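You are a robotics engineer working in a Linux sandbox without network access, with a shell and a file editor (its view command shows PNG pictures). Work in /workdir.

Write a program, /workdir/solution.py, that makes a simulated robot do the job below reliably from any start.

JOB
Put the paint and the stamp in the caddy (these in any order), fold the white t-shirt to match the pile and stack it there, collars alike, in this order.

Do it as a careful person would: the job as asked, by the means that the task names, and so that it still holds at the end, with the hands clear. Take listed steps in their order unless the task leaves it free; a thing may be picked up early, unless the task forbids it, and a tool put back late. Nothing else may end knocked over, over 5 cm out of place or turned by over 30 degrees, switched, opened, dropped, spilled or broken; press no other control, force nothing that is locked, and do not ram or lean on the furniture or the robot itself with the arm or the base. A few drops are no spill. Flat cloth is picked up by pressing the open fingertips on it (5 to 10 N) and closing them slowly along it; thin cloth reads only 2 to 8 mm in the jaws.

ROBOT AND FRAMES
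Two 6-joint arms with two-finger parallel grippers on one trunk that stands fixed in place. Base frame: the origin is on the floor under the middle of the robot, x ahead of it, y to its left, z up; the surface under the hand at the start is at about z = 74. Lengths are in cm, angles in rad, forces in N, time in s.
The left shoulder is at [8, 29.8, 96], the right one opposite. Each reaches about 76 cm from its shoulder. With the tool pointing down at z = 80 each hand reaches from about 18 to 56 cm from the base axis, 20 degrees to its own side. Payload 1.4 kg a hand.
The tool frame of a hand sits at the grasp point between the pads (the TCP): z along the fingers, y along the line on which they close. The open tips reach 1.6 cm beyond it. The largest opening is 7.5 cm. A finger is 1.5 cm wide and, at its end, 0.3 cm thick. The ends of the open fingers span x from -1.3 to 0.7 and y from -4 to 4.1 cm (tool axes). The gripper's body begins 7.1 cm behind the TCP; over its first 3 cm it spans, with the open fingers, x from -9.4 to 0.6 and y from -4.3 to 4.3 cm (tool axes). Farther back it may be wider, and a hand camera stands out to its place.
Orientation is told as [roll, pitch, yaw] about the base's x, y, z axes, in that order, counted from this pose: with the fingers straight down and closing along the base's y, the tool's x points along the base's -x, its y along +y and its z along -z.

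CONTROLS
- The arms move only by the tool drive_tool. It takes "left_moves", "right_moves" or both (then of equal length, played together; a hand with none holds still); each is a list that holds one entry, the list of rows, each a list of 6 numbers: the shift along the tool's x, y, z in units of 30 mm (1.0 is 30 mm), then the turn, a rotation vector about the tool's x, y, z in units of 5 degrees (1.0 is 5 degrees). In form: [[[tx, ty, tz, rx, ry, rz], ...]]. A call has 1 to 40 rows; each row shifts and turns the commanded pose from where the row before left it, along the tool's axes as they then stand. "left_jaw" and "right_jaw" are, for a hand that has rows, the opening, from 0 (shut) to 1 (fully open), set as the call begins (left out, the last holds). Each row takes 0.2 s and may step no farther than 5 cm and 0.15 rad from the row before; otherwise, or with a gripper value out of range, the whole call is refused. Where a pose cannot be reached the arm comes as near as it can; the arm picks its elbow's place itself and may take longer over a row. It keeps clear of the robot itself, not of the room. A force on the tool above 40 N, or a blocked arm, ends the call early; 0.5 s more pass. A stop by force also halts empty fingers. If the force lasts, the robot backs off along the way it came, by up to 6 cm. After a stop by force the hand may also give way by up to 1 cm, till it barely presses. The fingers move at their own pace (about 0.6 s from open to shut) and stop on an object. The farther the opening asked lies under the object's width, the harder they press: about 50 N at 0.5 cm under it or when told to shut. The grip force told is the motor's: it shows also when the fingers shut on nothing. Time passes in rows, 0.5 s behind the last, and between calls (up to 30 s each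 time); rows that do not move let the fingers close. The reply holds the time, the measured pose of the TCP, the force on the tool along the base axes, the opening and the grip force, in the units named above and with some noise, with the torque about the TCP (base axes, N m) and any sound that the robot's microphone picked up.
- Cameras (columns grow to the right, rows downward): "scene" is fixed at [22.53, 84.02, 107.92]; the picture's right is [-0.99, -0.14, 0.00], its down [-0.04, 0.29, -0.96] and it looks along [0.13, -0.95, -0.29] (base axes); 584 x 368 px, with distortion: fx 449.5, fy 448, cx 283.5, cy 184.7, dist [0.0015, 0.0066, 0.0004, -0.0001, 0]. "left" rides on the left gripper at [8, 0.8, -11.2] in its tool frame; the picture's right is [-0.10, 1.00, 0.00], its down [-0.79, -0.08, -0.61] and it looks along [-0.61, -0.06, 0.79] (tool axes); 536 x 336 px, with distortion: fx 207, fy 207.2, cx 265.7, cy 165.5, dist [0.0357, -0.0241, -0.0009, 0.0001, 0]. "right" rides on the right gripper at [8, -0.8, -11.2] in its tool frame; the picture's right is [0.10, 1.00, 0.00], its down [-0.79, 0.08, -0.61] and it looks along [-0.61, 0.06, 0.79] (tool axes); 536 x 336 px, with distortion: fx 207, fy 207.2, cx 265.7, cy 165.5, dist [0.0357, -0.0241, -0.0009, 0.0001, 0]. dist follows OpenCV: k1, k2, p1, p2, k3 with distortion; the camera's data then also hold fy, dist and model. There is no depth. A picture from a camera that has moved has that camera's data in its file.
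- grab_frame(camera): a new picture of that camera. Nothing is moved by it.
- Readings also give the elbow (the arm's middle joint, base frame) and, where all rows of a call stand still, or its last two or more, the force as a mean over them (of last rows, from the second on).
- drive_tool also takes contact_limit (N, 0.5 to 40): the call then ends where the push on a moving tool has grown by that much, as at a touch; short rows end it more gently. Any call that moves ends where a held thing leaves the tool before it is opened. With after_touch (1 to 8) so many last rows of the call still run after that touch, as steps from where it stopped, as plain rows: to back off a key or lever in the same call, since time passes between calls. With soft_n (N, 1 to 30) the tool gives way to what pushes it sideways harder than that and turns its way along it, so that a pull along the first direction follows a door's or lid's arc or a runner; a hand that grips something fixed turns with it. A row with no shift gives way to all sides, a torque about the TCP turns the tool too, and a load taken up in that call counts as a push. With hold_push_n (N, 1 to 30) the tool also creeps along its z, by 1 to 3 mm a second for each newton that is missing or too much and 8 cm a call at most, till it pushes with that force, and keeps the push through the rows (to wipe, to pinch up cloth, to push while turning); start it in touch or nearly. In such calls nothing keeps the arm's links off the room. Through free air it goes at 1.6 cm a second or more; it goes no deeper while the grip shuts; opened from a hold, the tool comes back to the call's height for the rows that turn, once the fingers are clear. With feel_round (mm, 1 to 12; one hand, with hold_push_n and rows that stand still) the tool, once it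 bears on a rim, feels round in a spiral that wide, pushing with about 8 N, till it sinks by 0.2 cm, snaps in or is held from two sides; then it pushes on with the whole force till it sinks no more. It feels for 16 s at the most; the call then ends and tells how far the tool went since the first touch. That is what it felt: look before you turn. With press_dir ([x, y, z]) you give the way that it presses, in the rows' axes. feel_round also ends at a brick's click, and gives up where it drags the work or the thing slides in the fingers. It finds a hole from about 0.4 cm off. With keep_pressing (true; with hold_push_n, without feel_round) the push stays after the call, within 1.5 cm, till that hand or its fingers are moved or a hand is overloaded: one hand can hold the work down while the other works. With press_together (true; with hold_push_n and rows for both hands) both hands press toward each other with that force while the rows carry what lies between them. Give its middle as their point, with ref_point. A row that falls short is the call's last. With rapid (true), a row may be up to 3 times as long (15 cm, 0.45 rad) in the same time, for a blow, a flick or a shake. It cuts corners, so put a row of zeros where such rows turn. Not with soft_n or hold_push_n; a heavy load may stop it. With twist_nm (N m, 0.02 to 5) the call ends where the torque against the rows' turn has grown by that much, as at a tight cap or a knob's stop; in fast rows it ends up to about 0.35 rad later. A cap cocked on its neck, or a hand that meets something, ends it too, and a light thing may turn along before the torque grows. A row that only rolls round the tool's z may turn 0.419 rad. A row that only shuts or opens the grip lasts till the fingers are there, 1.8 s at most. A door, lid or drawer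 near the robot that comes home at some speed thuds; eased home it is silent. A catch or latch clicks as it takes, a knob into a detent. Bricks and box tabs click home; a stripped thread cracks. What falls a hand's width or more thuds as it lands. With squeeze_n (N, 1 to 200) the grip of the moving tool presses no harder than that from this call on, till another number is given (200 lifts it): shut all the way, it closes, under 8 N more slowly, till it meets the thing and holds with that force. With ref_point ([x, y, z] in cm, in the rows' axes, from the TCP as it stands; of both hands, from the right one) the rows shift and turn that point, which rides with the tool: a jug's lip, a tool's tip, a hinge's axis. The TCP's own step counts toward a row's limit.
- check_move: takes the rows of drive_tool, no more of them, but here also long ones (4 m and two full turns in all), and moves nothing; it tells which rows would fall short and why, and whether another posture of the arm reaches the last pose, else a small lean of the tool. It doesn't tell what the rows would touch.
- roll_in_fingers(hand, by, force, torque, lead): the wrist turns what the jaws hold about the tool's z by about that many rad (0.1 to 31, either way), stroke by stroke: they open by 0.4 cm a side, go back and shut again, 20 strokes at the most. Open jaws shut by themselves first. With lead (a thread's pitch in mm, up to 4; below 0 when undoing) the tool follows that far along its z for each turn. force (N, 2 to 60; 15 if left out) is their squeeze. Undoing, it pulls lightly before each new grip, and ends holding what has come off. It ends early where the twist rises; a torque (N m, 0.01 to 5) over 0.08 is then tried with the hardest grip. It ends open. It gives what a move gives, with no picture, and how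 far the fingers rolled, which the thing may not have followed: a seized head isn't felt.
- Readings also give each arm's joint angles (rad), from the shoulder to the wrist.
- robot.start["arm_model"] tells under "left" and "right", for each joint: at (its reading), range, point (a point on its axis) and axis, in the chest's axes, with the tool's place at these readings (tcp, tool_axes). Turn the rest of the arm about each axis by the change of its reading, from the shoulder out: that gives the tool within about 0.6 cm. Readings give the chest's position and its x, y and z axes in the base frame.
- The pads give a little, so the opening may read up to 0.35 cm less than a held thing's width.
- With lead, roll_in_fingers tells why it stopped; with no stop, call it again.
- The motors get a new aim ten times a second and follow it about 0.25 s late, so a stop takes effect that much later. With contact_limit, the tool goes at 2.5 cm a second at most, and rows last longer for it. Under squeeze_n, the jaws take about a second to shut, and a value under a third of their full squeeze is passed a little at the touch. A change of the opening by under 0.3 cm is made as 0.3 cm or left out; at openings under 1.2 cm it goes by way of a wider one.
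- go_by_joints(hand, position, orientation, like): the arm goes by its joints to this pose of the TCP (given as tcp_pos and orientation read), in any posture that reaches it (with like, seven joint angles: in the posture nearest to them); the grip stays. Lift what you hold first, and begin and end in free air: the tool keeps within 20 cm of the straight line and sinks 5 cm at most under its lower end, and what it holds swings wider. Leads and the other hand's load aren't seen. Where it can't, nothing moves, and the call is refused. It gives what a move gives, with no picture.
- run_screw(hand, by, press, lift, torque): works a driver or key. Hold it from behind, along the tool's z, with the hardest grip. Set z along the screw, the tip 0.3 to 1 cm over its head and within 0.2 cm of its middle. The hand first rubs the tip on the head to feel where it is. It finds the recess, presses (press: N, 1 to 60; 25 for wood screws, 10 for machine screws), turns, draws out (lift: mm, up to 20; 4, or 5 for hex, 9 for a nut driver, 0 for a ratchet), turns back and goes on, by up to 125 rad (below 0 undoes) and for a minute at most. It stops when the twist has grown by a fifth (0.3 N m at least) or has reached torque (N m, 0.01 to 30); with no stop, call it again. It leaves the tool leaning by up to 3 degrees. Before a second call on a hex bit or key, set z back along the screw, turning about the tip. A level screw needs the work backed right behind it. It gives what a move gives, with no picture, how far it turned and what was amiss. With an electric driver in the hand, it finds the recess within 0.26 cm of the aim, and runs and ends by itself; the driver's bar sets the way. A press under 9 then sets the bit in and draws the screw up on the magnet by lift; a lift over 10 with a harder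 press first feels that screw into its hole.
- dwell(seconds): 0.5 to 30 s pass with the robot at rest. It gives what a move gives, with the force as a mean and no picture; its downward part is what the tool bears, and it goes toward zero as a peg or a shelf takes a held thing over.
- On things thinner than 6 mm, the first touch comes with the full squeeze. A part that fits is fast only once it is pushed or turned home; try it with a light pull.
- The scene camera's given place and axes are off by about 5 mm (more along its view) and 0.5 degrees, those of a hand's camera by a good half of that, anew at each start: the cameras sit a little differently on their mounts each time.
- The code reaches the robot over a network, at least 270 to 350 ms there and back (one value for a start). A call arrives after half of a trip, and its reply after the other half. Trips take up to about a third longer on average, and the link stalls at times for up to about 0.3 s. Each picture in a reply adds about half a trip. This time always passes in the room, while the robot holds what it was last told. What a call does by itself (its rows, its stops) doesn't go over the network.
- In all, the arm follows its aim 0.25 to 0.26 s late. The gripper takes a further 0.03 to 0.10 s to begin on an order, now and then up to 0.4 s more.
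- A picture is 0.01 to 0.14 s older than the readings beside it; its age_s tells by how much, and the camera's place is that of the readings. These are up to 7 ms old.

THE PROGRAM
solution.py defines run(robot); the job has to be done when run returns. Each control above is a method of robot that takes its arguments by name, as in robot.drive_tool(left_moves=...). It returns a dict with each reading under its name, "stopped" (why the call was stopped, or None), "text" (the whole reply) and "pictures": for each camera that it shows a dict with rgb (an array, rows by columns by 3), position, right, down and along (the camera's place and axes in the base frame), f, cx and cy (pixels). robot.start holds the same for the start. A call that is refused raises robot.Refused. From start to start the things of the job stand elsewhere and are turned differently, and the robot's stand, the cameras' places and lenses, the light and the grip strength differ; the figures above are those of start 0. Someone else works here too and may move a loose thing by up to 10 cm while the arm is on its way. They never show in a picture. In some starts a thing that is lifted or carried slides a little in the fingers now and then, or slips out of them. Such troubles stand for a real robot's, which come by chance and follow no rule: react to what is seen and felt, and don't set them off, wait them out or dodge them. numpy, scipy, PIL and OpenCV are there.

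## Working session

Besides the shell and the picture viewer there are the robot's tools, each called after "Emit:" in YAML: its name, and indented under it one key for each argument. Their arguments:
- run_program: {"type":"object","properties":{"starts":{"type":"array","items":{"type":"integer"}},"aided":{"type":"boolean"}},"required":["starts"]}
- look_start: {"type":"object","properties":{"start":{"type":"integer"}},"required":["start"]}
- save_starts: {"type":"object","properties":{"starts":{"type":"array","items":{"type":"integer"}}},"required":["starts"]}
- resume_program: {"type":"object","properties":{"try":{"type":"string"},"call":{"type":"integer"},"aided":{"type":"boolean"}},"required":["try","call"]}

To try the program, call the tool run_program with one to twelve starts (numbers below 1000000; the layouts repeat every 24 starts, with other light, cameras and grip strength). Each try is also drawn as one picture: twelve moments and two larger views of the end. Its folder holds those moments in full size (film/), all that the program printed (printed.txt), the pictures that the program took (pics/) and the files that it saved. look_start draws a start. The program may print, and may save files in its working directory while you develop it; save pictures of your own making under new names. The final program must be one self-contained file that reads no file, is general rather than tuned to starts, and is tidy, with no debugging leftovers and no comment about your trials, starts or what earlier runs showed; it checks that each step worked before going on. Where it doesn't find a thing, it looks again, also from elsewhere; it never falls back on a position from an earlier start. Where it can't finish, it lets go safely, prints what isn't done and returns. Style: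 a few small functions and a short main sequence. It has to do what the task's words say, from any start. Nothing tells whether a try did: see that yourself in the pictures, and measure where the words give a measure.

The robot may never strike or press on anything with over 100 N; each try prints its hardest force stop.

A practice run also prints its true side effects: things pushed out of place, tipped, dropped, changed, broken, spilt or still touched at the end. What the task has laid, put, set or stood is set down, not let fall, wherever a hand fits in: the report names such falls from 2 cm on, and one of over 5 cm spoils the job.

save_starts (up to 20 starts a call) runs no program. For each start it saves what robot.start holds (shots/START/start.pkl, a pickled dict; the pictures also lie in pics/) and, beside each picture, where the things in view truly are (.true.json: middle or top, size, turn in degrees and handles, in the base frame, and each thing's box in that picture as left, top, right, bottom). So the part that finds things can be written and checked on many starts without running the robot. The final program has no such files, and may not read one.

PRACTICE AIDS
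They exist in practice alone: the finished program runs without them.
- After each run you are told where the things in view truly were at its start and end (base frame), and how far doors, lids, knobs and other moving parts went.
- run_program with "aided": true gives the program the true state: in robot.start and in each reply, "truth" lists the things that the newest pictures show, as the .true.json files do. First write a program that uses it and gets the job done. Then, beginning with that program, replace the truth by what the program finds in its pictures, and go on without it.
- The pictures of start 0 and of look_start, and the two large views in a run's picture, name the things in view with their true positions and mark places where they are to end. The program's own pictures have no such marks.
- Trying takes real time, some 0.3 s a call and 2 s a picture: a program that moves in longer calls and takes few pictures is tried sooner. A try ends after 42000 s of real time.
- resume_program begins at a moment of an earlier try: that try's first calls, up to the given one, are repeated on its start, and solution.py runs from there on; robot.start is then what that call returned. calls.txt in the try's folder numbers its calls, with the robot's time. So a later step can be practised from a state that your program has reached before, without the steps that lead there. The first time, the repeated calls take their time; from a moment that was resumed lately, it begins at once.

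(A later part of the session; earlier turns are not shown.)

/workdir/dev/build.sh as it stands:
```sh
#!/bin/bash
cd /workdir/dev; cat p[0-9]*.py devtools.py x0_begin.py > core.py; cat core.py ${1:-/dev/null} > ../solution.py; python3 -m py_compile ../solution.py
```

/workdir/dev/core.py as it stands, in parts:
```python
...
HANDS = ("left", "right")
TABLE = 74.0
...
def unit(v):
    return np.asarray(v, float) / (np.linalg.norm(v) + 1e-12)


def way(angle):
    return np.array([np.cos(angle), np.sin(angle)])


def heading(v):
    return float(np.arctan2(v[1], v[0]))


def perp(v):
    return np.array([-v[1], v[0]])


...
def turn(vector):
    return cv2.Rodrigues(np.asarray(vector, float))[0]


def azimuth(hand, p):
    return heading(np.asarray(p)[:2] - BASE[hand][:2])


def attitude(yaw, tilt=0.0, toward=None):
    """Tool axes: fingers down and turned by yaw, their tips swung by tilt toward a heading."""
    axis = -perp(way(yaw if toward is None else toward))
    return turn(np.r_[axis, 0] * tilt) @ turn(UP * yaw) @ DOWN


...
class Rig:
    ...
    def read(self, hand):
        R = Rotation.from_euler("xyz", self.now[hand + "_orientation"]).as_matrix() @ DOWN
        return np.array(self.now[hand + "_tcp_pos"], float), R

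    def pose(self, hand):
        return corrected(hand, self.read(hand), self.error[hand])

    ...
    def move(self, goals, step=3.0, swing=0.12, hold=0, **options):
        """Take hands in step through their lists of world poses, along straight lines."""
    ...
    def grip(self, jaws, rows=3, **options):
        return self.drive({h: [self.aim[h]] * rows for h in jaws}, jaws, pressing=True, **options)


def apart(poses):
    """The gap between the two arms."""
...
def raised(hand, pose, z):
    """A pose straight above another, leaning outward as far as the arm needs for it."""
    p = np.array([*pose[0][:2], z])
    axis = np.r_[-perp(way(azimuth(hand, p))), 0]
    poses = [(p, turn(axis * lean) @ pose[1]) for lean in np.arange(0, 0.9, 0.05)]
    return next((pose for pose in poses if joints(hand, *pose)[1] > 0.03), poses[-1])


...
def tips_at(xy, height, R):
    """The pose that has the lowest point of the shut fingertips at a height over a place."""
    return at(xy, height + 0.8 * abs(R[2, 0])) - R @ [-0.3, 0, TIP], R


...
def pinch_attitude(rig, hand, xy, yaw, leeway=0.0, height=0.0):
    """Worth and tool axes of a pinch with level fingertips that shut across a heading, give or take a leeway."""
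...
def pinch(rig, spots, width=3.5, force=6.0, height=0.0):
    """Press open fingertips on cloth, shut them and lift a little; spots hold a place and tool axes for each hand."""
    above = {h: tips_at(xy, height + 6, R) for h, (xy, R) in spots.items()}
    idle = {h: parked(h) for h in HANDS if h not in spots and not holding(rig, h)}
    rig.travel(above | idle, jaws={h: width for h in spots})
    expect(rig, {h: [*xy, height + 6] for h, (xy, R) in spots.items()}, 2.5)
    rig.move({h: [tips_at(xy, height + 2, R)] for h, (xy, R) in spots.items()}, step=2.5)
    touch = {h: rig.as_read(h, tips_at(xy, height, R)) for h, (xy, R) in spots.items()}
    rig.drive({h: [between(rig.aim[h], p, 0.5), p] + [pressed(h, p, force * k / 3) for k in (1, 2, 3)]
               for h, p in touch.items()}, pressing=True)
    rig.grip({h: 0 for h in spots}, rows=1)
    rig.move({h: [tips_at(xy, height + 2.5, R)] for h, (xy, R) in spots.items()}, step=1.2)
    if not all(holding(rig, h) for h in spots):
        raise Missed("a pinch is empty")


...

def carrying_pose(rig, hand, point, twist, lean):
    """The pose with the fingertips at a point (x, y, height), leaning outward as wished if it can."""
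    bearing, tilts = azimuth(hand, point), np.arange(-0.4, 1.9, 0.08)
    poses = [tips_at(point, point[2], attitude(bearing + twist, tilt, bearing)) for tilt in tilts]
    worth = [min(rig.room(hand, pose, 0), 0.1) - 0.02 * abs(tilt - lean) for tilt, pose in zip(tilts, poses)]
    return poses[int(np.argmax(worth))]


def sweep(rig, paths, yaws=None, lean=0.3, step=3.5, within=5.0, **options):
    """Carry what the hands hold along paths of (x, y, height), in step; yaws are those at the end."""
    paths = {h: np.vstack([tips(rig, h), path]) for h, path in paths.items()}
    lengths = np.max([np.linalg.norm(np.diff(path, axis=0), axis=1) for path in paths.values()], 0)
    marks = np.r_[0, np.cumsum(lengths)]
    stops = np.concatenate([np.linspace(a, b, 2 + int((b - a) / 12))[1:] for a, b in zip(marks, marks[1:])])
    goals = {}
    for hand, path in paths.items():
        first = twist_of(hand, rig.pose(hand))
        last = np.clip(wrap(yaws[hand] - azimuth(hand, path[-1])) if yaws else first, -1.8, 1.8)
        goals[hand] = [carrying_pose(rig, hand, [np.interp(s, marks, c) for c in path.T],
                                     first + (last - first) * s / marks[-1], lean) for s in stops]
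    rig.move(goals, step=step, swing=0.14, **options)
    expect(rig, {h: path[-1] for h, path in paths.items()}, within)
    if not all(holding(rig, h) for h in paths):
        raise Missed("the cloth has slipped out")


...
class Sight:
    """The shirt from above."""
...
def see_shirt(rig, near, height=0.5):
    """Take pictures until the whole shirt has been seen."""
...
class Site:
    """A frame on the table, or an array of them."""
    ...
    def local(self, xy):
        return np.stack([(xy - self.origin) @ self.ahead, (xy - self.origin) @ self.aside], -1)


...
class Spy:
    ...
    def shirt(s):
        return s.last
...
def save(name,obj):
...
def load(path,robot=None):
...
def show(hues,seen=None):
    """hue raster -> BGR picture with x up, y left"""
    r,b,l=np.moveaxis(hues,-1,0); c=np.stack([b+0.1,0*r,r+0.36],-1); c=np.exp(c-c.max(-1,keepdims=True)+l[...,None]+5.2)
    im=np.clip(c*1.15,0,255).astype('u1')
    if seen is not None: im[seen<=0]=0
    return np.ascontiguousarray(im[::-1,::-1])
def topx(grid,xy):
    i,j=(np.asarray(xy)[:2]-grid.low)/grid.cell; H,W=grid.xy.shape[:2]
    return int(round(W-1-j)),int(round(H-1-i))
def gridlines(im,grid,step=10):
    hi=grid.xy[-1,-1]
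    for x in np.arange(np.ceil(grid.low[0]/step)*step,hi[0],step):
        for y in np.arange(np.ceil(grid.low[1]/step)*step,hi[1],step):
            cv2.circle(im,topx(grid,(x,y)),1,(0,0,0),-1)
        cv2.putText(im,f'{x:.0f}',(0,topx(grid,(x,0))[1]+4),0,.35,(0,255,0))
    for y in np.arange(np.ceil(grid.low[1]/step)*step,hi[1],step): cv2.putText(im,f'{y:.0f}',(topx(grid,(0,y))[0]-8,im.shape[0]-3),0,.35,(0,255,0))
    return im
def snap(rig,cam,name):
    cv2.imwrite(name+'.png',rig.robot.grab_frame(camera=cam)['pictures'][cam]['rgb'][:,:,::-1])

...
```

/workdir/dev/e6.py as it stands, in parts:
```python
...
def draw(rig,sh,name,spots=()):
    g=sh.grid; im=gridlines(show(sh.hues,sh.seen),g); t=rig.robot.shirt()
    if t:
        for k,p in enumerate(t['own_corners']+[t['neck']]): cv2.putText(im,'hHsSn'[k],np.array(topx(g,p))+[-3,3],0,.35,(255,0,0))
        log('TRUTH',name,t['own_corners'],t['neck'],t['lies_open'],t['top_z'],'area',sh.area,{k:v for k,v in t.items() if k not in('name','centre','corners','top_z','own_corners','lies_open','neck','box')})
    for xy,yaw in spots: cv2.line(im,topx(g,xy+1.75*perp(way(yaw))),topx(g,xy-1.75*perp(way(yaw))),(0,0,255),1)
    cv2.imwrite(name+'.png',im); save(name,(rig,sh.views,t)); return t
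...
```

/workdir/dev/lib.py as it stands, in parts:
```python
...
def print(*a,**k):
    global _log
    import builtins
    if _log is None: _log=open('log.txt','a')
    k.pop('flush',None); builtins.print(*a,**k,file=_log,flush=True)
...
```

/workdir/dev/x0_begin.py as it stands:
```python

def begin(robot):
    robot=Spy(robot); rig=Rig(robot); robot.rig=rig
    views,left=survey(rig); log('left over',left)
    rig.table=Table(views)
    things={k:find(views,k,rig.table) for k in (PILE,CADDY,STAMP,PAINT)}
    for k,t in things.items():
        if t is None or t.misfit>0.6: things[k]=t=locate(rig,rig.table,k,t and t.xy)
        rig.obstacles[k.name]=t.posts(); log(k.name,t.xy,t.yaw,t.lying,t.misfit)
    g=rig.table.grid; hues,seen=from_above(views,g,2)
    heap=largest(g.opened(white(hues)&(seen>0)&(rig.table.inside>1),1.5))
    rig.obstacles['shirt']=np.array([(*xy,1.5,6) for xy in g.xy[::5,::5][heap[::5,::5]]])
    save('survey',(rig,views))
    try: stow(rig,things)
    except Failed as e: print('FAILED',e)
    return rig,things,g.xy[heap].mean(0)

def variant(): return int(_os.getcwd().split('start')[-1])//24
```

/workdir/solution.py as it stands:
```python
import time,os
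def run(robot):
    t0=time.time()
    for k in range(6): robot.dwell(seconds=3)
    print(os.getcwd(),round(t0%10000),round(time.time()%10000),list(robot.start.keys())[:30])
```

View /workdir/dev/v.png

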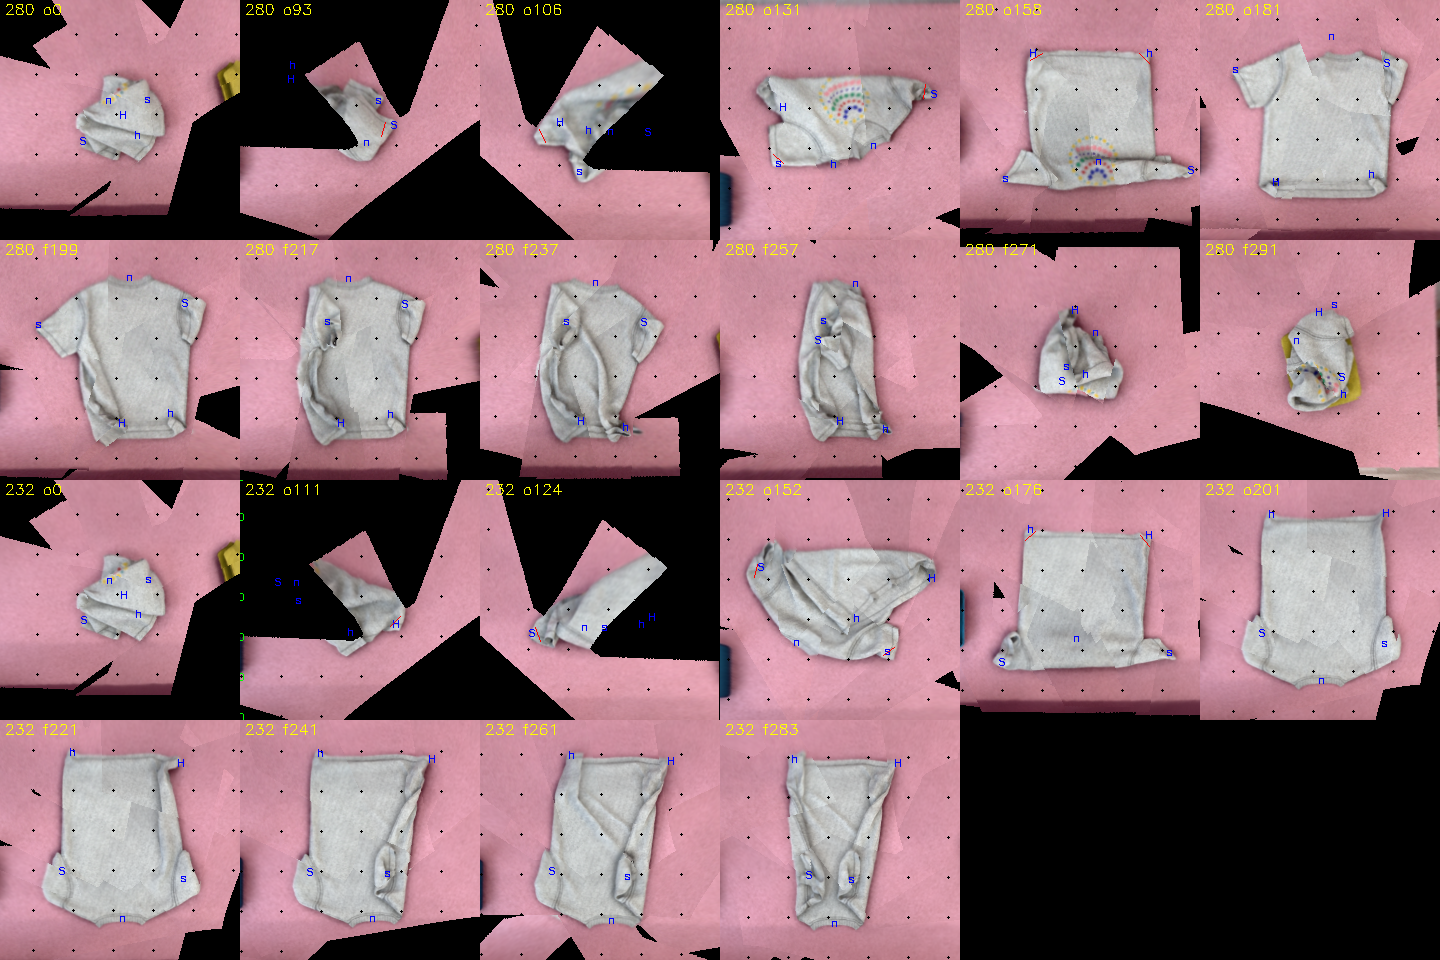

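```bash
cd /workdir/dev; python3 lay.py
```

```text
(no output)
```

View /workdir/dev/v.png

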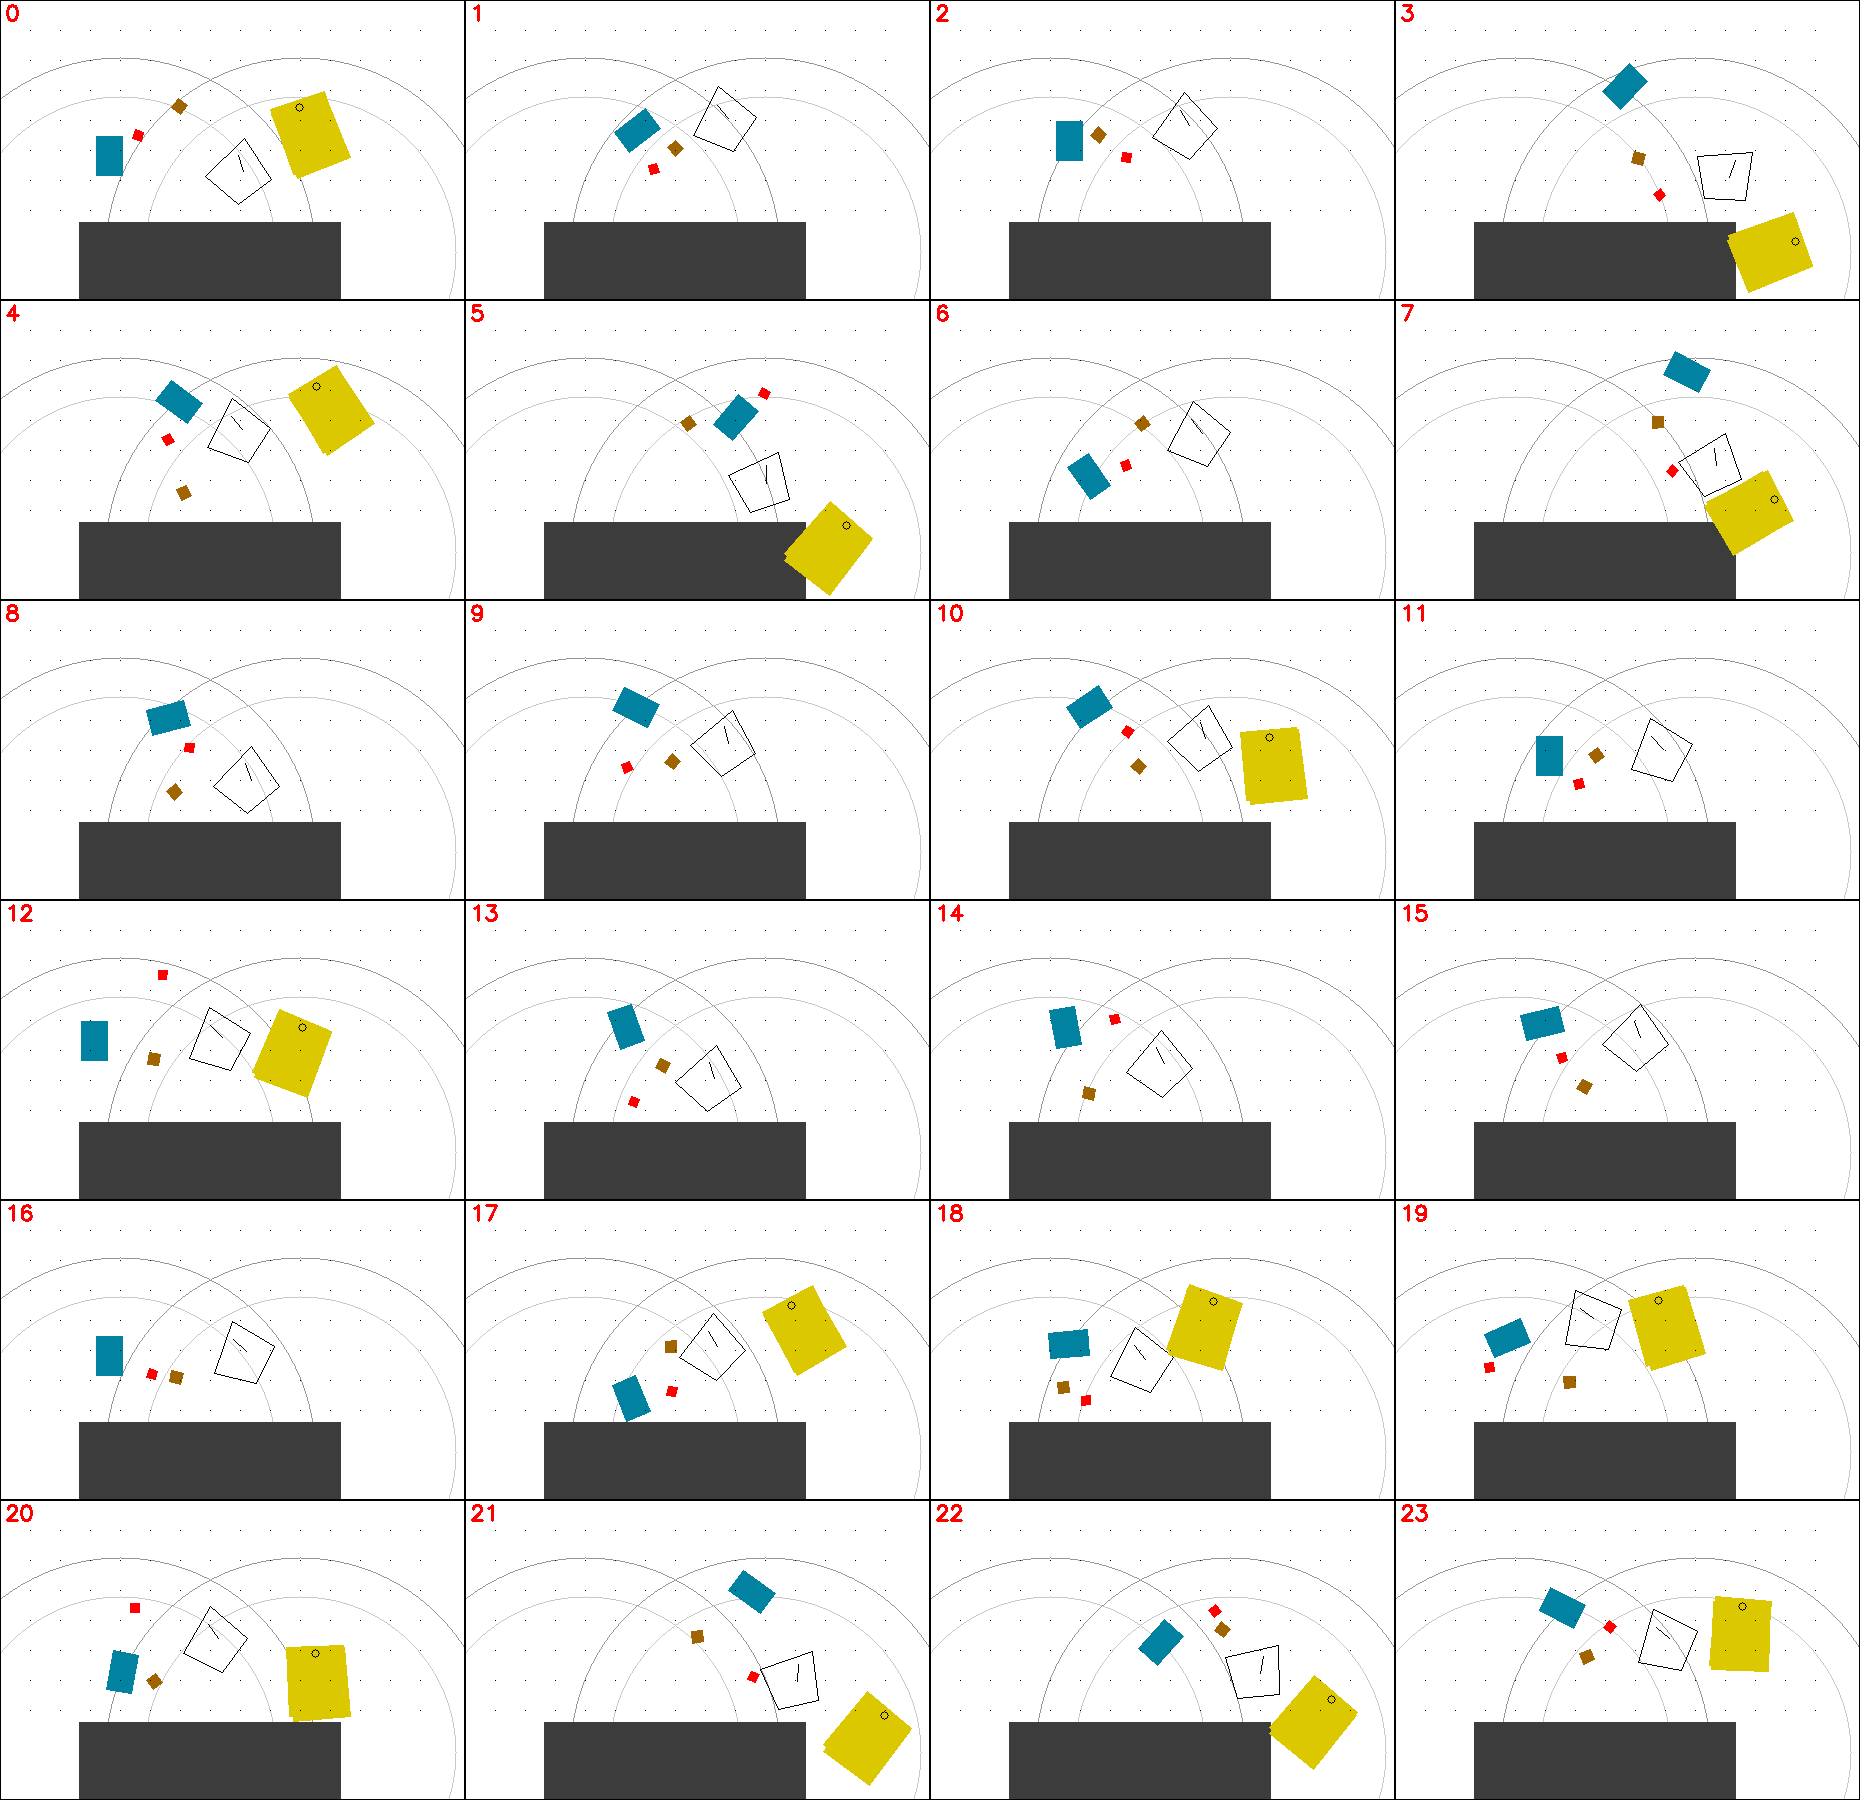

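```bash
cd /workdir; tail -3 runs/014_start280/calls.txt; tail -3 runs/015_start232/calls.txt; cat runs/014_start280/printed.txt | head; ls runs/014_start280; grep -n "TRUTH o181" runs/013_start280/log.txt; sed -n '/^#159 /,/^#181 /p' runs/013_start280/log.txt | cut -c1-220
```

```text
6 19.6 s dwell
7 23.4 s dwell
8 27.2 s dwell
6 19.9 s dwell
7 23.7 s dwell
8 27.6 s dwell
/workdir/runs/014_start280 8143 8161 ['stopped', 'text', 't', 'left_tcp_pos', 'left_orientation', 'left_force', 'left_ft_torque', 'left_opening', 'left_gripper_force', 'left_joint angles', 'left_elbow', 'right_tcp_pos', 'right_orientation', 'right_force', 'right_ft_torque', 'right_opening', 'right_gripper_force', 'right_joint angles', 'right_elbow', "left joints allow a turn about the tool's z of", 'chest position', 'chest axes', 'truth', 'pictures', 'arm_model']
calls.txt
film
film.png
printed.txt
solution.py
151:TRUTH o181 [[31.2, -13.6, 75.5], [29.3, 10.6, 75.8], [57.6, 20.4, 74.5], [58.9, -17.3, 76.3]] [65.7, -3.6, 74.2] 0.86 76.7 area 1235.6875 {}
#159 t=303.6 w=1983 unfold/take_two/pinch/travel | l [57.27  9.57 82.32] F[1.3, -1.1, 0.8] o3.5 g0.0 | r [ 57.09 -16.32  82.04] F[-2.0, -0.8, 0.0] o3.5 g0.1
#160 t=304.8 w=1988 unfold/take_two/pinch/move | l [57.05  9.54 78.06] F[-6.9, 2.9, 0.0] o3.5 g0.1 | r [ 57.38 -16.23  77.89] F[1.9, 0.9, 0.2] o3.5 g0.0
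#161 t=306.7 w=2008 unfold/take_two/pinch | l [57.21  9.82 75.86] F[2.4, -2.2, 9.1] o3.5 g0.1 | r [ 57.13 -16.41  75.62] F[3.8, 2.7, 6.0] o3.5 g0.0
#162 t=312.5 w=2109 unfold/take_two/pinch/grip | l [57.38  9.74 75.85] F[0.8, -1.6, 6.6] o0.62 g6.0 | r [ 57.26 -16.32  75.6 ] F[-3.0, -0.9, 5.1] o0.28 g52.1
#163 t=314.4 w=2148 unfold/take_two/pinch/move | l [57.05  9.63 77.3 ] F[-1.5, 0.1, -0.2] o0.37 g52.4 | r [ 56.95 -16.12  77.44] F[8.6, 3.7, -1.3] o0.28 g52.3
spread [28. -2.] 3.141592653589793 -1 1.8333374355297138
#164 t=319.1 w=2216 unfold/spread/sweep/move | l [ 71.11  10.57 116.9 ] F[-6.6, 0.7, -3.0] o0.35 g51.6 | r [ 71.45 -14.92 117.2 ] F[3.8, 0.9, 2.2] o0.25 g52.2
gap 25 24.366001394351322
#165 t=320.1 w=2228 unfold/spread/sweep/move | l [ 71.19  11.61 117.43] F[-8.4, 0.1, -3.4] o0.35 g52.0 | r [ 71.51 -15.13 116.65] F[7.5, 4.9, 2.9] o0.25 g51.6
gap 28.5 25.62354086301057
HUNG ([[73.0, -13.4, 119.1], [72.5, 10.2, 117.9], [76.7, 16.2, 84.3], [79.2, -16.1, 82.4]], [73.6, -2.3, 76.2])
#167 t=326.0 w=2299 unfold/spread/sweep/move | l [29.29 10.4  76.94] F[-1.5, 1.5, 0.9] o0.35 g51.8 | r [ 28.81 -14.42  76.71] F[-0.8, 1.0, 2.2] o0.25 g52.0
#168 t=331.8 w=2362 unfold/spread/let_go/grip | l [28.65 11.12 76.82] F[0.1, 0.5, 1.1] o3.54 g0.1 | r [ 28.4  -14.95  76.56] F[-0.3, -0.6, 0.6] o3.54 g0.0
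#169 t=333.3 w=2376 unfold/spread/let_go/move | l [28.98 11.26 84.3 ] F[0.0, -0.7, -2.4] o3.54 g0.0 | r [ 28.58 -15.09  84.03] F[-0.5, -0.4, -1.4] o3.54 g0.0
#170 t=335.8 w=2379 unfold/see_shirt/travel | l [29.77 34.1  99.7 ] F[0.0, -0.1, -2.5] o3.54 g0.1 | r [42.23 -5.57 97.36] F[5.6, 3.0, 3.0] o7.45 g0.1
#172 t=339.6 w=2383 unfold/see_shirt/travel | l [51.35 11.95 95.54] F[-1.9, 1.3, -0.6] o7.5 g0.0 | r [ 25.74 -43.97 100.05] F[-0.8, 0.9, -1.0] o7.45 g0.1
#174 t=343.8 w=2388 unfold/see_shirt/travel | l [ 30.08  34.31 100.2 ] F[1.9, -0.3, 2.0] o7.5 g0.1 | r [ 38.3  -11.02  92.35] F[-5.3, -3.8, -2.1] o7.45 g0.2
#176 t=348.0 w=2392 unfold/see_shirt/travel | l [47.12 20.13 97.15] F[-1.5, 0.8, -1.3] o7.5 g0.1 | r [ 25.93 -43.9   99.79] F[2.8, -2.4, 1.0] o7.45 g0.1
#178 t=351.2 w=2396 unfold/see_shirt/travel | l [29.64 34.06 99.99] F[1.3, -0.9, 1.6] o7.5 g0.1 | r [ 30.9  -17.23  92.1 ] F[-1.6, -1.4, 0.2] o7.45 g0.0
#180 t=354.5 w=2400 unfold/see_shirt/travel | l [29.59 34.12 99.98] F[-0.5, -1.0, -0.1] o7.5 g0.0 | r [ 57.19 -10.98  94.63] F[-5.8, -2.7, -1.8] o7.45 g0.0
TRUTH o181 [[31.2, -13.6, 75.5], [29.3, 10.6, 75.8], [57.6, 20.4, 74.5], [58.9, -17.3, 76.3]] [65.7, -3.6, 74.2] 0.86 76.7 area 1235.6875 {}
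frame [30.35 -2.41] 0.1085007846027933 -5.011868418257112 34.255407377972645 -0.9117940359397405
turn_over R right [28.25 12.97] [29.5   1.51] 0.11113691654862165
#182 t=358.2 w=2405 fold/turn_over/pinch/travel | l [29.6  34.15 99.99] F[-0.1, -0.3, -0.3] o7.5 g0.0 | r [28.91 12.42 81.83] F[0.8, 1.3, 1.8] o3.24 g0.1
#183 t=359.6 w=2411 fold/turn_over/pinch/move | r [28.7  12.34 77.62] F[-4.2, -6.4, 0.2] o3.24 g0.0
#184 t=362.0 w=2434 fold/turn_over/pinch | r [28.53 12.4  76.08] F[-0.2, -0.8, 7.7] o3.15 g0.0
#185 t=367.8 w=2492 fold/turn_over/pinch/grip | r [28.43 12.42 76.07] F[-2.3, -1.8, 6.4] o0.41 g8.4
#186 t=369.5 w=2509 fold/turn_over/pinch/move | r [28.38 12.29 77.59] F[2.5, 4.8, -1.1] o0.37 g6.6
#187 t=371.7 w=2535 fold/turn_over/sweep/move | r [29.75  1.56 77.39] F[0.4, 0.1, 1.2] o0.37 g6.3
#188 t=373.0 w=2549 fold/turn_over/let_go/grip | r [29.65  1.41 77.14] F[0.0, -2.0, 1.2] o2.97 g0.1
#189 t=374.4 w=2565 fold/turn_over/let_go/move | r [29.61  1.14 84.5 ] F[-1.8, -2.2, -1.4] o2.97 g0.0
#190 t=377.1 w=2572 fold/see_shirt/travel | l [ 29.62  34.15 100.02] F[0.8, 0.2, -0.2] o7.5 g0.2 | r [39.07 -5.44 96.43] F[-1.4, -1.2, -0.1] o7.45 g0.0
#192 t=380.6 w=2577 fold/see_shirt/travel | l [49.14 10.61 95.41] F[-2.8, 2.0, -0.7] o7.5 g0.1 | r [ 26.05 -44.03 100.2 ] F[-0.9, 0.0, -1.0] o7.45 g0.0
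#194 t=385.0 w=2581 fold/see_shirt/travel | l [30.18 34.12 99.85] F[2.1, -0.6, 0.9] o7.5 g0.1 | r [ 36.86 -11.5   92.18] F[-6.1, -3.9, -1.5] o7.45 g0.0
#196 t=389.3 w=2587 fold/see_shirt/travel | l [47.07 16.61 92.36] F[-2.5, 0.8, -0.6] o7.5 g0.2 | r [ 25.82 -43.6   99.86] F[3.1, -1.1, 1.1] o7.45 g0.0
#198 t=393.3 w=2593 fold/see_shirt/travel | l [ 29.83  34.43 100.06] F[2.2, 0.2, 0.9] o7.5 g0.0 | r [53.37 -8.98 93.35] F[-8.5, -3.7, -2.3] o7.45 g0.1
TRUTH f199 [[31.2, -13.6, 75.5], [28.6, -1.2, 76.9], [53.4, 19.4, 74.6], [58.7, -17.1, 76.3]] [65.2, -3.2, 74.2] 0.77 78.4 area 1176.625 {}
turn_over R left [52.11 18.48] [53.98  1.27] 0.10482593375807081
#200 t=397.8 w=2599 fold/turn_over/pinch/travel | l [52.11 19.01 82.06] F[1.1, -0.3, 0.9] o3.22 g0.1 | r [ 26.19 -43.75  99.88] F[2.0, -0.4, 1.1] o7.45 g0.1
#201 t=399.0 w=2600 fold/turn_over/pinch/move | l [52.07 19.17 77.82] F[0.6, -1.0, 0.8] o3.22 g0.1
#202 t=400.8 w=2609 fold/turn_over/pinch | l [51.93 19.13 75.76] F[1.8, -1.6, 8.1] o3.22 g0.2
#203 t=406.6 w=2663 fold/turn_over/pinch/grip | l [52.52 19.14 75.77] F[-1.9, 0.1, 6.0] o0.39 g5.5
#204 t=408.8 w=2687 fold/turn_over/pinch/move | l [51.78 19.3  77.55] F[0.3, 0.0, -0.9] o0.28 g51.7
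#205 t=411.7 w=2721 fold/turn_over/sweep/move | l [53.31  1.96 76.86] F[-4.3, 3.5, 0.0] o0.28 g51.7
#206 t=412.9 w=2736 fold/turn_over/let_go/grip | l [53.37  1.91 76.86] F[-2.2, 1.7, 1.4] o2.99 g0.1
#207 t=414.6 w=2753 fold/turn_over/let_go/move | l [53.41  2.04 84.27] F[-7.9, 5.3, -1.6] o2.99 g0.2
#208 t=418.0 w=2761 fold/see_shirt/travel | l [ 29.61  34.19 100.05] F[3.4, 0.1, 1.3] o2.99 g0.0 | r [40.12 -7.07 96.49] F[-0.1, -0.3, 0.0] o7.45 g0.0
#210 t=421.7 w=2765 fold/see_shirt/travel | l [51.27  6.57 94.67] F[-2.4, 1.8, -1.3] o7.5 g0.1 | r [ 25.86 -43.69  99.84] F[1.3, -1.7, 1.7] o7.45 g0.1
#212 t=425.9 w=2770 fold/see_shirt/travel | l [29.76 33.88 99.83] F[3.6, 0.0, 1.1] o7.5 g0.0 | r [ 34.89 -10.63  92.39] F[-4.6, -3.7, -1.4] o7.45 g0.2
#214 t=430.1 w=2775 fold/see_shirt/travel | l [27.89  0.34 92.32] F[-1.3, -0.1, 0.5] o7.5 g0.1 | r [ 25.9  -43.8  100.04] F[2.3, -1.6, 2.0] o7.45 g0.1
#216 t=434.4 w=2780 fold/see_shirt/travel | l [ 29.82  34.05 100.03] F[2.2, -0.4, 0.2] o7.5 g0.0 | r [ 54.33 -12.31  94.94] F[0.3, 0.2, 0.9] o7.45 g0.1
TRUTH f217 [[31.2, -13.6, 75.5], [28.8, -1.2, 76.8], [54.3, 2.1, 76.3], [58.7, -17.1, 76.3]] [65.0, -3.0, 74.2] 0.68 78.3 area 1043.1875 {}
turn_over R left [ 31.62 -16.05] [30.77 -8.19] 0.1130079008519406
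#218 t=439.3 w=2785 fold/turn_over/pinch/travel | l [ 31.72 -15.15  81.98] F[-4.6, 7.9, 0.0] o3.22 g0.0 | r [ 25.72 -43.72  99.98] F[2.4, -0.7, 0.8] o7.45 g0.1
#219 t=440.5 w=2789 fold/turn_over/pinch/move | l [ 31.8  -15.51  77.82] F[1.0, -3.1, 0.8] o3.22 g0.0
#220 t=442.4 w=2810 fold/turn_over/pinch | l [ 31.68 -15.5   76.44] F[2.7, -4.5, 8.2] o3.22 g0.0
#221 t=444.0 w=2831 fold/turn_over/pinch/grip | l [ 31.56 -15.63  76.41] F[-0.1, 0.6, 7.3] o0.25 g52.1
#222 t=445.6 w=2853 fold/turn_over/pinch/move | l [ 31.56 -15.45  77.29] F[3.0, -5.9, -1.6] o0.25 g51.7
#223 t=447.9 w=2882 fold/turn_over/sweep/move | l [30.69 -8.24 77.33] F[2.1, -3.8, 0.5] o0.25 g52.1
#224 t=449.2 w=2901 fold/turn_over/let_go/grip | l [30.75 -8.24 77.1 ] F[0.9, -0.6, 2.3] o2.94 g0.2
#225 t=450.6 w=2918 fold/turn_over/let_go/move | l [30.76 -8.13 84.48] F[2.2, -2.8, -1.0] o2.97 g0.0
#226 t=454.1 w=2927 fold/see_shirt/travel | l [ 30.06  34.12 100.17] F[2.0, 0.4, 1.0] o2.97 g0.1 | r [42.28 -6.89 91.99] F[-3.5, -2.6, -1.1] o7.45 g0.0
#228 t=456.0 w=2930 fold/see_shirt/travel | l [ 29.81  34.17 100.16] F[0.9, 0.2, 0.5] o2.97 g0.0 | r [50.52 -6.   93.75] F[-1.8, -0.9, -1.7] o7.45 g0.0
#230 t=459.1 w=2933 fold/see_shirt/travel | l [ 29.63  34.12 100.01] F[0.6, -0.8, -0.7] o2.97 g0.0 | r [33.69 -6.09 92.05] F[5.3, 5.5, 0.9] o7.45 g0.2
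#232 t=463.5 w=2938 fold/see_shirt/travel | l [26.2   2.33 92.18] F[-0.7, 1.6, -0.1] o7.45 g0.2 | r [ 26.   -43.83 100.02] F[1.2, -1.3, 1.9] o7.45 g0.1
#234 t=467.8 w=2943 fold/see_shirt/travel | l [ 29.78  34.11 100.01] F[3.1, 0.9, 2.2] o7.45 g0.0 | r [ 40.14 -15.97  92.47] F[-1.2, -1.2, -0.4] o7.45 g0.0
#236 t=471.0 w=2947 fold/see_shirt/travel | l [53.52  9.09 95.27] F[-2.0, 0.7, -0.1] o7.45 g0.0 | r [ 26.02 -43.64  99.92] F[-0.9, 1.8, -1.1] o7.45 g0.0
TRUTH f237 [[27.2, -12.5, 78.3], [28.7, -1.1, 76.8], [53.8, 2.4, 76.2], [53.5, -16.8, 76.3]] [63.4, -4.8, 74.3] 0.6 78.3 area 902.4375 {}
turn_over R right [ 52.14 -20.42] [49.87  0.5 ] 0.10225336042528575
#238 t=476.4 w=2953 fold/turn_over/pinch/travel | l [ 29.56  33.84 100.  ] F[1.9, 0.9, 0.9] o7.45 g0.0 | r [ 52.24 -20.93  82.  ] F[0.0, -0.9, 0.8] o3.27 g0.1
#239 t=477.6 w=2954 fold/turn_over/pinch/move | r [ 52.13 -20.97  77.93] F[0.6, -0.5, 1.0] o3.27 g0.1
#240 t=480.0 w=2971 fold/turn_over/pinch | r [ 51.98 -21.06  75.47] F[-1.3, -0.3, 5.7] o3.15 g0.1
#241 t=485.8 w=3031 fold/turn_over/pinch/grip | r [ 52.14 -21.02  75.48] F[-1.1, -0.5, 5.0] o0.46 g12.4
#242 t=487.4 w=3047 fold/turn_over/pinch/move | r [ 52.08 -21.02  77.71] F[-0.8, 0.3, -0.1] o0.46 g11.2
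#243 t=491.0 w=3086 fold/turn_over/sweep/move | r [49.69 -0.14 77.15] F[-6.0, -6.0, 1.9] o0.44 g11.4
#244 t=492.2 w=3103 fold/turn_over/let_go/grip | r [49.77 -0.11 77.12] F[-1.4, -0.9, 1.2] o3.04 g0.1
#245 t=493.9 w=3117 fold/turn_over/let_go/move | r [49.85  0.06 83.89] F[0.7, 0.4, 0.0] o3.04 g0.0
#246 t=496.5 w=3121 fold/see_shirt/travel | l [29.45 34.02 99.93] F[0.5, -0.8, 0.2] o7.45 g0.0 | r [42.55 -5.25 92.09] F[6.2, 5.1, 2.1] o7.5 g0.1
#248 t=500.3 w=3125 fold/see_shirt/travel | l [50.51  6.84 94.1 ] F[-1.2, 0.4, -0.7] o7.45 g0.1 | r [ 25.56 -43.93 100.24] F[0.2, 0.4, -1.0] o7.5 g0.0
#250 t=504.9 w=3130 fold/see_shirt/travel | l [ 30.1   34.24 100.06] F[2.2, -0.8, 0.2] o7.45 g0.1 | r [31.74 -2.87 92.4 ] F[-5.0, -4.8, -1.2] o7.5 g0.0
#252 t=508.7 w=3134 fold/see_shirt/travel | l [29.86 34.2  99.99] F[1.2, 0.1, 0.1] o7.45 g0.0 | r [ 31.25 -10.22  92.09] F[4.5, 3.0, 1.2] o7.5 g0.0
#254 t=511.9 w=3138 fold/see_shirt/travel | l [42.66 11.4  97.05] F[-3.2, 2.0, -1.1] o7.45 g0.1 | r [ 25.74 -44.02 100.  ] F[2.2, -0.6, 1.8] o7.5 g0.0
#256 t=516.6 w=3143 fold/see_shirt/travel | l [29.71 34.15 99.96] F[3.5, 1.2, 1.4] o7.45 g0.0 | r [ 54.43 -12.72  95.39] F[3.4, 1.2, 0.7] o7.5 g0.1
TRUTH f257 [[26.8, -12.6, 78.3], [28.7, -1.2, 76.8], [54.0, 2.8, 75.8], [48.9, 4.2, 77.7]] [63.2, -5.1, 74.2] 0.46 78.3 area 670.0 {}
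turn_over R right [26.07 -2.87] [57.84  0.59] 0.08474567767051219
#258 t=521.1 w=3148 fold/turn_over/pinch/travel | l [29.7  34.16 99.95] F[0.0, 1.0, 0.8] o7.45 g0.1 | r [26.67 -2.7  82.12] F[-0.2, 0.7, 0.5] o6.99 g0.0
#259 t=522.3 w=3153 fold/turn_over/pinch/move | r [26.23 -2.75 77.99] F[-3.0, -1.9, 2.1] o6.99 g0.0
#260 t=524.1 w=3172 fold/turn_over/pinch | r [26.07 -2.61 76.25] F[-1.1, -2.9, 7.2] o6.99 g0.0
#261 t=530.0 w=3249 fold/turn_over/pinch/grip | r [25.84 -2.7  76.21] F[0.5, -0.2, 7.0] o0.69 g26.8
#262 t=531.4 w=3273 fold/turn_over/pinch/move | r [25.98 -2.88 77.85] F[0.5, 0.9, -0.9] o0.69 g26.6
#263 t=536.1 w=3334 fold/turn_over/sweep/move | r [56.57  0.24 78.28] F[4.5, 3.3, 0.2] o0.69 g25.5
#264 t=537.4 w=3351 fold/turn_over/let_go/grip | r [56.69  0.26 78.03] F[-6.5, -3.4, 0.2] o2.99 g0.1
#265 t=538.8 w=3370 fold/turn_over/let_go/move | r [56.78  0.37 85.95] F[2.5, 0.7, -0.3] o2.99 g0.1
#266 t=541.1 w=3386 fold/see_shirt/travel | l [29.65 34.16 99.97] F[1.4, 0.2, 0.5] o7.45 g0.0 | r [40.75 -2.8  91.2 ] F[-3.7, -3.5, -2.2] o7.47 g0.1
#268 t=545.0 w=3391 fold/see_shirt/travel | l [49.81  8.21 95.32] F[-2.8, 1.8, 0.0] o7.45 g0.2 | r [ 26.14 -43.99  99.95] F[3.7, -1.9, 1.5] o7.47 g0.0
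#270 t=549.1 w=3396 fold/see_shirt/travel | l [ 29.81  34.23 100.  ] F[0.7, -0.9, 1.0] o7.45 g0.0 | r [56.47 -8.71 94.22] F[-7.5, -3.6, -2.6] o7.47 g0.0
TRUTH f271 [[53.0, -2.6, 79.8], [68.8, 0.2, 76.2], [54.9, 2.3, 75.4], [51.2, 3.6, 75.4]] [63.3, -4.9, 74.2] 0.22 80.8 area 298.375 {}
crease [48.19 -1.78] 1.6792971113976898 0.18815730021978894
#272 t=551.9 w=3401 fold/pinch/travel | l [29.61 34.16 99.95] F[0.9, 0.6, -0.3] o7.45 g0.0 | r [48.32 -2.34 82.18] F[2.9, 1.3, 1.1] o5.98 g0.1
#273 t=553.2 w=3410 fold/pinch/move | r [48.42 -2.19 78.03] F[1.9, 1.3, 1.4] o5.98 g0.1
#274 t=555.0 w=3439 fold/pinch | r [48.61 -2.22 76.59] F[0.0, 0.6, 8.5] o5.96 g0.0
#275 t=556.9 w=3473 fold/pinch/grip | r [49.53 -1.97 76.62] F[1.4, 0.5, 6.3] o0.83 g41.2
#276 t=558.5 w=3505 fold/pinch/move | r [48.72 -2.44 77.63] F[0.8, -0.2, -0.9] o0.81 g40.5
#277 t=561.5 w=3555 fold/sweep/move | r [ 61.57  -0.77 102.24] F[6.8, 5.8, 1.5] o0.76 g37.6
#279 t=567.5 w=3636 fold/sweep/move | r [ 54.63 -42.18 104.54] F[6.8, -1.7, 1.8] o0.69 g34.4
#281 t=572.2 w=3724 fold/sweep/move | r [ 34.78 -47.41  81.81] F[0.2, 2.5, 1.9] o0.69 g34.1
#282 t=573.5 w=3746 fold/let_go/grip | r [ 33.67 -47.35  81.37] F[0.8, -0.3, 1.5] o4.99 g0.4
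#283 t=574.9 w=3764 fold/let_go/move | r [ 33.34 -46.97  88.79] F[-2.1, 2.2, -0.6] o4.97 g0.1
#284 t=577.1 w=3773 fold/see_shirt/travel | l [29.57 34.19 99.95] F[0.0, 0.4, -0.7] o7.45 g0.0 | r [ 40.   -44.62  97.16] F[-4.4, 1.4, -1.2] o7.47 g0.0
#286 t=579.0 w=3775 fold/see_shirt/travel | l [29.57 34.19 99.95] F[0.4, -0.5, 0.1] o7.45 g0.1 | r [ 35.29 -43.36  92.04] F[1.4, -0.1, 1.3] o7.47 g0.1
#288 t=581.7 w=3778 fold/see_shirt/travel | l [ 29.55  34.19 100.1 ] F[-1.2, 0.0, -0.4] o7.45 g0.1 | r [ 50.31 -40.53  91.97] F[-8.9, 2.2, -1.5] o7.47 g0.1
#290 t=586.0 w=3783 fold/see_shirt/travel | l [ 29.58  34.18 100.08] F[-1.6, -0.3, -0.8] o7.45 g0.1 | r [ 42.62 -51.01  96.7 ] F[-4.8, 3.6, -2.4] o7.47 g0.0
TRUTH f291 [[34.7, -51.2, 78.3], [55.3, -44.9, 75.9], [57.3, -49.0, 76.2], [39.1, -50.6, 81.0]] [48.3, -39.4, 79.0] 0.24 86.5 area 338.0 {}
```

```bash
cd /workdir/dev; python3 - <<'E'
import re
s=open('p7_cloth.py').read()
s=s.replace('''def carrying_pose(rig, hand, point, twist, lean):
    """The pose with the fingertips at a point (x, y, height), leaning outward as wished if it can."""
    bearing, tilts = azimuth(hand, point), np.arange(-0.4, 1.9, 0.08)
    poses = [tips_at(point, point[2], attitude(bearing + twist, tilt, bearing)) for tilt in tilts]''','''def carrying_pose(rig, hand, point, twist, lean, slant=(0.0, 0.0)):
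    """The pose with the fingertips at a point (x, y, height), leaning outward and swung by a slant as wished if it can."""
    bearing, tilts, swing = azimuth(hand, point), np.arange(-0.64, 1.9, 0.08), turn(np.r_[-perp(slant), 0])
    poses = [tips_at(point, point[2], swing @ attitude(bearing + twist, tilt, bearing)) for tilt in tilts]''')
s=s.replace('def sweep(rig, paths, yaws=None, lean=0.3, step=3.5, within=5.0, **options):','def sweep(rig, paths, yaws=None, lean=0.3, slant=(0.0, 0.0), step=3.5, within=5.0, **options):')
s=s.replace('first + (last - first) * s / marks[-1], lean) for s in stops]','first + (last - first) * s / marks[-1], lean, np.array(slant) * s / marks[-1]) for s in stops]')
s=s.replace('''    rig.move({h: [tips_at(xy, height + 2.5, R)] for h, (xy, R) in spots.items()}, step=1.2)''','''    rig.move({h: [tips_at(xy, height + 2.5, R)] for h, (xy, R) in spots.items()}, step=1.2, jaws={h: 0 for h in spots})''')
open('p7_cloth.py','w').write(s)
E
cat > x1_util.py <<'E'

def draw(rig,sh,name,spots=()):
    g=sh.grid; im=gridlines(show(sh.hues,sh.seen),g); t=rig.robot.shirt()
    if t:
        for k,p in enumerate(t['own_corners']+[t['neck']]): cv2.putText(im,'hHsSn'[k],np.array(topx(g,p))+[-3,3],0,.35,(255,0,0))
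        log('TRUTH',name,t['own_corners'],t['neck'],t['lies_open'],t['top_z'],'area',sh.area,{k:v for k,v in t.items() if k not in('name','centre','corners','top_z','own_corners','lies_open','neck','box')})
    for xy,yaw in spots: cv2.line(im,topx(g,xy+1.75*perp(way(yaw))),topx(g,xy-1.75*perp(way(yaw))),(0,0,255),1)
    cv2.imwrite(name+'.png',im); save(name,(rig,sh.views,t)); return t
def named(t): return {k:np.array(p[:2]) for k,p in zip('hHsSn',t['own_corners']+[t['neck']])}
def resumed(robot,path):
    robot=Spy(robot); rig,views,t=load('/workdir/runs/'+path+'.pkl',robot); robot.rig=rig; robot.last=t
    rig.now=robot.start; rig.aim={h:rig.read(h) for h in HANDS}
    return rig,views,t
E
sed -i 's/x0_begin.py > core.py/x0_begin.py x1_util.py > core.py/' build.sh
cat > e7.py <<'E'
def take_pair(rig,spots,width=3.0,force=6.0,leeway=0.0,dry=False):
    plans=[]
    for order in (spots,spots[::-1]):
        att={h:pinch_attitude(rig,h,xy,yaw,leeway) for h,(xy,yaw) in zip(HANDS,order)}
        if any(a[1] is None for a in att.values()): continue
        gap=apart({h:tips_at(o[0],0,att[h][1]) for h,o in zip(HANDS,order)})
        plans.append((min(att['left'][0],att['right'][0],(gap-3)/30),gap,{h:(o[0],att[h][1]) for h,o in zip(HANDS,order)}))
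    w,gap,plan=max(plans,key=lambda p:p[0]); log('take_pair',w,gap,{h:(xy,R[:,2]) for h,(xy,R) in plan.items()})
    if not dry: pinch(rig,plan,width,force)
    return plan
def yaw_of(R): return heading(R[:,1])-np.pi/2
def tuck(rig,ends,out,drop,width=3.0,pull=0.6,slant=0.5,over=0.5):
    along=unit(ends[1]-ends[0]); yaw=heading(perp(out))
    plan=take_pair(rig,[(e,yaw) for e in ends],width)
    mid=(ends[0]+ends[1])/2
    P=lambda *pts:{h:[(*(xy+pull*unit(xy-mid)+u*out),z) for u,z in pts] for h,(xy,R) in plan.items()}
    yaws={h:yaw_of(R) for h,(xy,R) in plan.items()}
    sweep(rig,P((-0.5*drop,0.7*drop+2),(-drop-1,drop+2)),yaws,lean=0.1,step=3,pressing=True)
    snap(rig,'scene',f's{rig.robot.n}')
    sweep(rig,P((-0.6*drop-2,0.5*drop+1),(-4,2.5),(over,0.8)),yaws,lean=0.1,slant=-slant*out,step=2.5,pressing=True)
    snap(rig,'scene',f's{rig.robot.n}')
    rig.grip({h:2.2 for h in HANDS},rows=1)
    rig.move({h:[(rig.pose(h)[0]+np.r_[2*out,2],rig.pose(h)[1]),raised(h,(rig.pose(h)[0]+np.r_[2*out,0],rig.pose(h)[1]),TABLE+10)] for h in HANDS})
def frame(sh,t):
    C=named(t); hem=(C['h']+C['H'])/2; site=Site(hem,heading(C['n']-hem))
    for _ in range(2):
        L=site.local(sh.cells); lo=np.percentile(L[abs(L[:,1])<13,0],0.7); m=[]
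        for a in(5,20):
            b=L[abs(L[:,0]-lo-a)<1.5,1]; m.append(site(lo+a,(b.max()+b.min())/2))
        site=Site(m[0],heading(m[1]-m[0]))
    return site
def run(robot):
    rig,views,t=resumed(robot,'013_start280/o181')
    sh=Sight(rig,views,t['centre']); site=frame(sh,t); log('frame',site.origin,site.angle)
    for sg in(1,-1):
        L=site.local(sh.cells)*[1,sg]; band=L[abs(L[:,1]-9)<0.5,0]
        ends=[site(band.min()+1.3,sg*9),site(band.max()-1.3,sg*9)]
        tuck(rig,ends,sg*site.aside,L[:,1].max()-9)
        sh=see_shirt(rig,sh.middle); t=draw(rig,sh,f'f{rig.robot.n}',[(e,site.angle) for e in ends])
    L=site.local(sh.cells); a=L[:,0].max()-22.5; band=L[abs(L[:,0]-a)<0.7,1]
    ends=[site(a,band.min()+1.3),site(a,band.max()-1.3)]
    tuck(rig,ends,-site.ahead,a-L[:,0].min(),4.0)
    sh=see_shirt(rig,sh.middle+8*site.ahead,1.0); t=draw(rig,sh,f'f{rig.robot.n}',[(e,site.angle+1.57) for e in ends])
E
./build.sh e7.py; cat > t1.py <<'E'
exec(open('/workdir/solution.py').read())
rig,views,t=load('/workdir/runs/013_start280/o181.pkl')
log=print
sh=Sight(rig,views,t['centre']); site=frame(sh,t); log('frame',site.origin,site.angle)
for sg in(1,-1):
    L=site.local(sh.cells)*[1,sg]; band=L[abs(L[:,1]-9)<0.5,0]
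    ends=[site(band.min()+1.3,sg*9),site(band.max()-1.3,sg*9)]; print(L[:,1].max()-9)
    take_pair(rig,[(e,site.angle) for e in ends],dry=True)
a=L[:,0].max()-22.5
take_pair(rig,[(site(a,b),site.angle+np.pi/2) for b in(-8,8)],dry=True)
E
python3 t1.py
```

```text
frame [30.61 -1.43] -0.06654739079544006
15.313571774593676
take_pair -0.11707866267188907 -0.512359880156672 {'left': (array([62.73,  5.45]), array([ 0.66, -0.04, -0.75])), 'right': (array([26.51,  7.87]), array([-0.24,  0.02, -0.97]))}
10.007019836599099
take_pair -0.0562116245775055 1.313651262674835 {'left': (array([ 26.78, -10.19]), array([-0.24,  0.02, -0.97])), 'right': (array([ 59.69, -12.38]), array([ 0.46, -0.03, -0.89]))}
take_pair -0.04588703749856009 1.6233888750431973 {'left': (array([41.53,  5.86]), array([-0.02, -0.24, -0.97])), 'right': (array([ 40.46, -10.1 ]), array([ 0.02,  0.24, -0.97]))}
```

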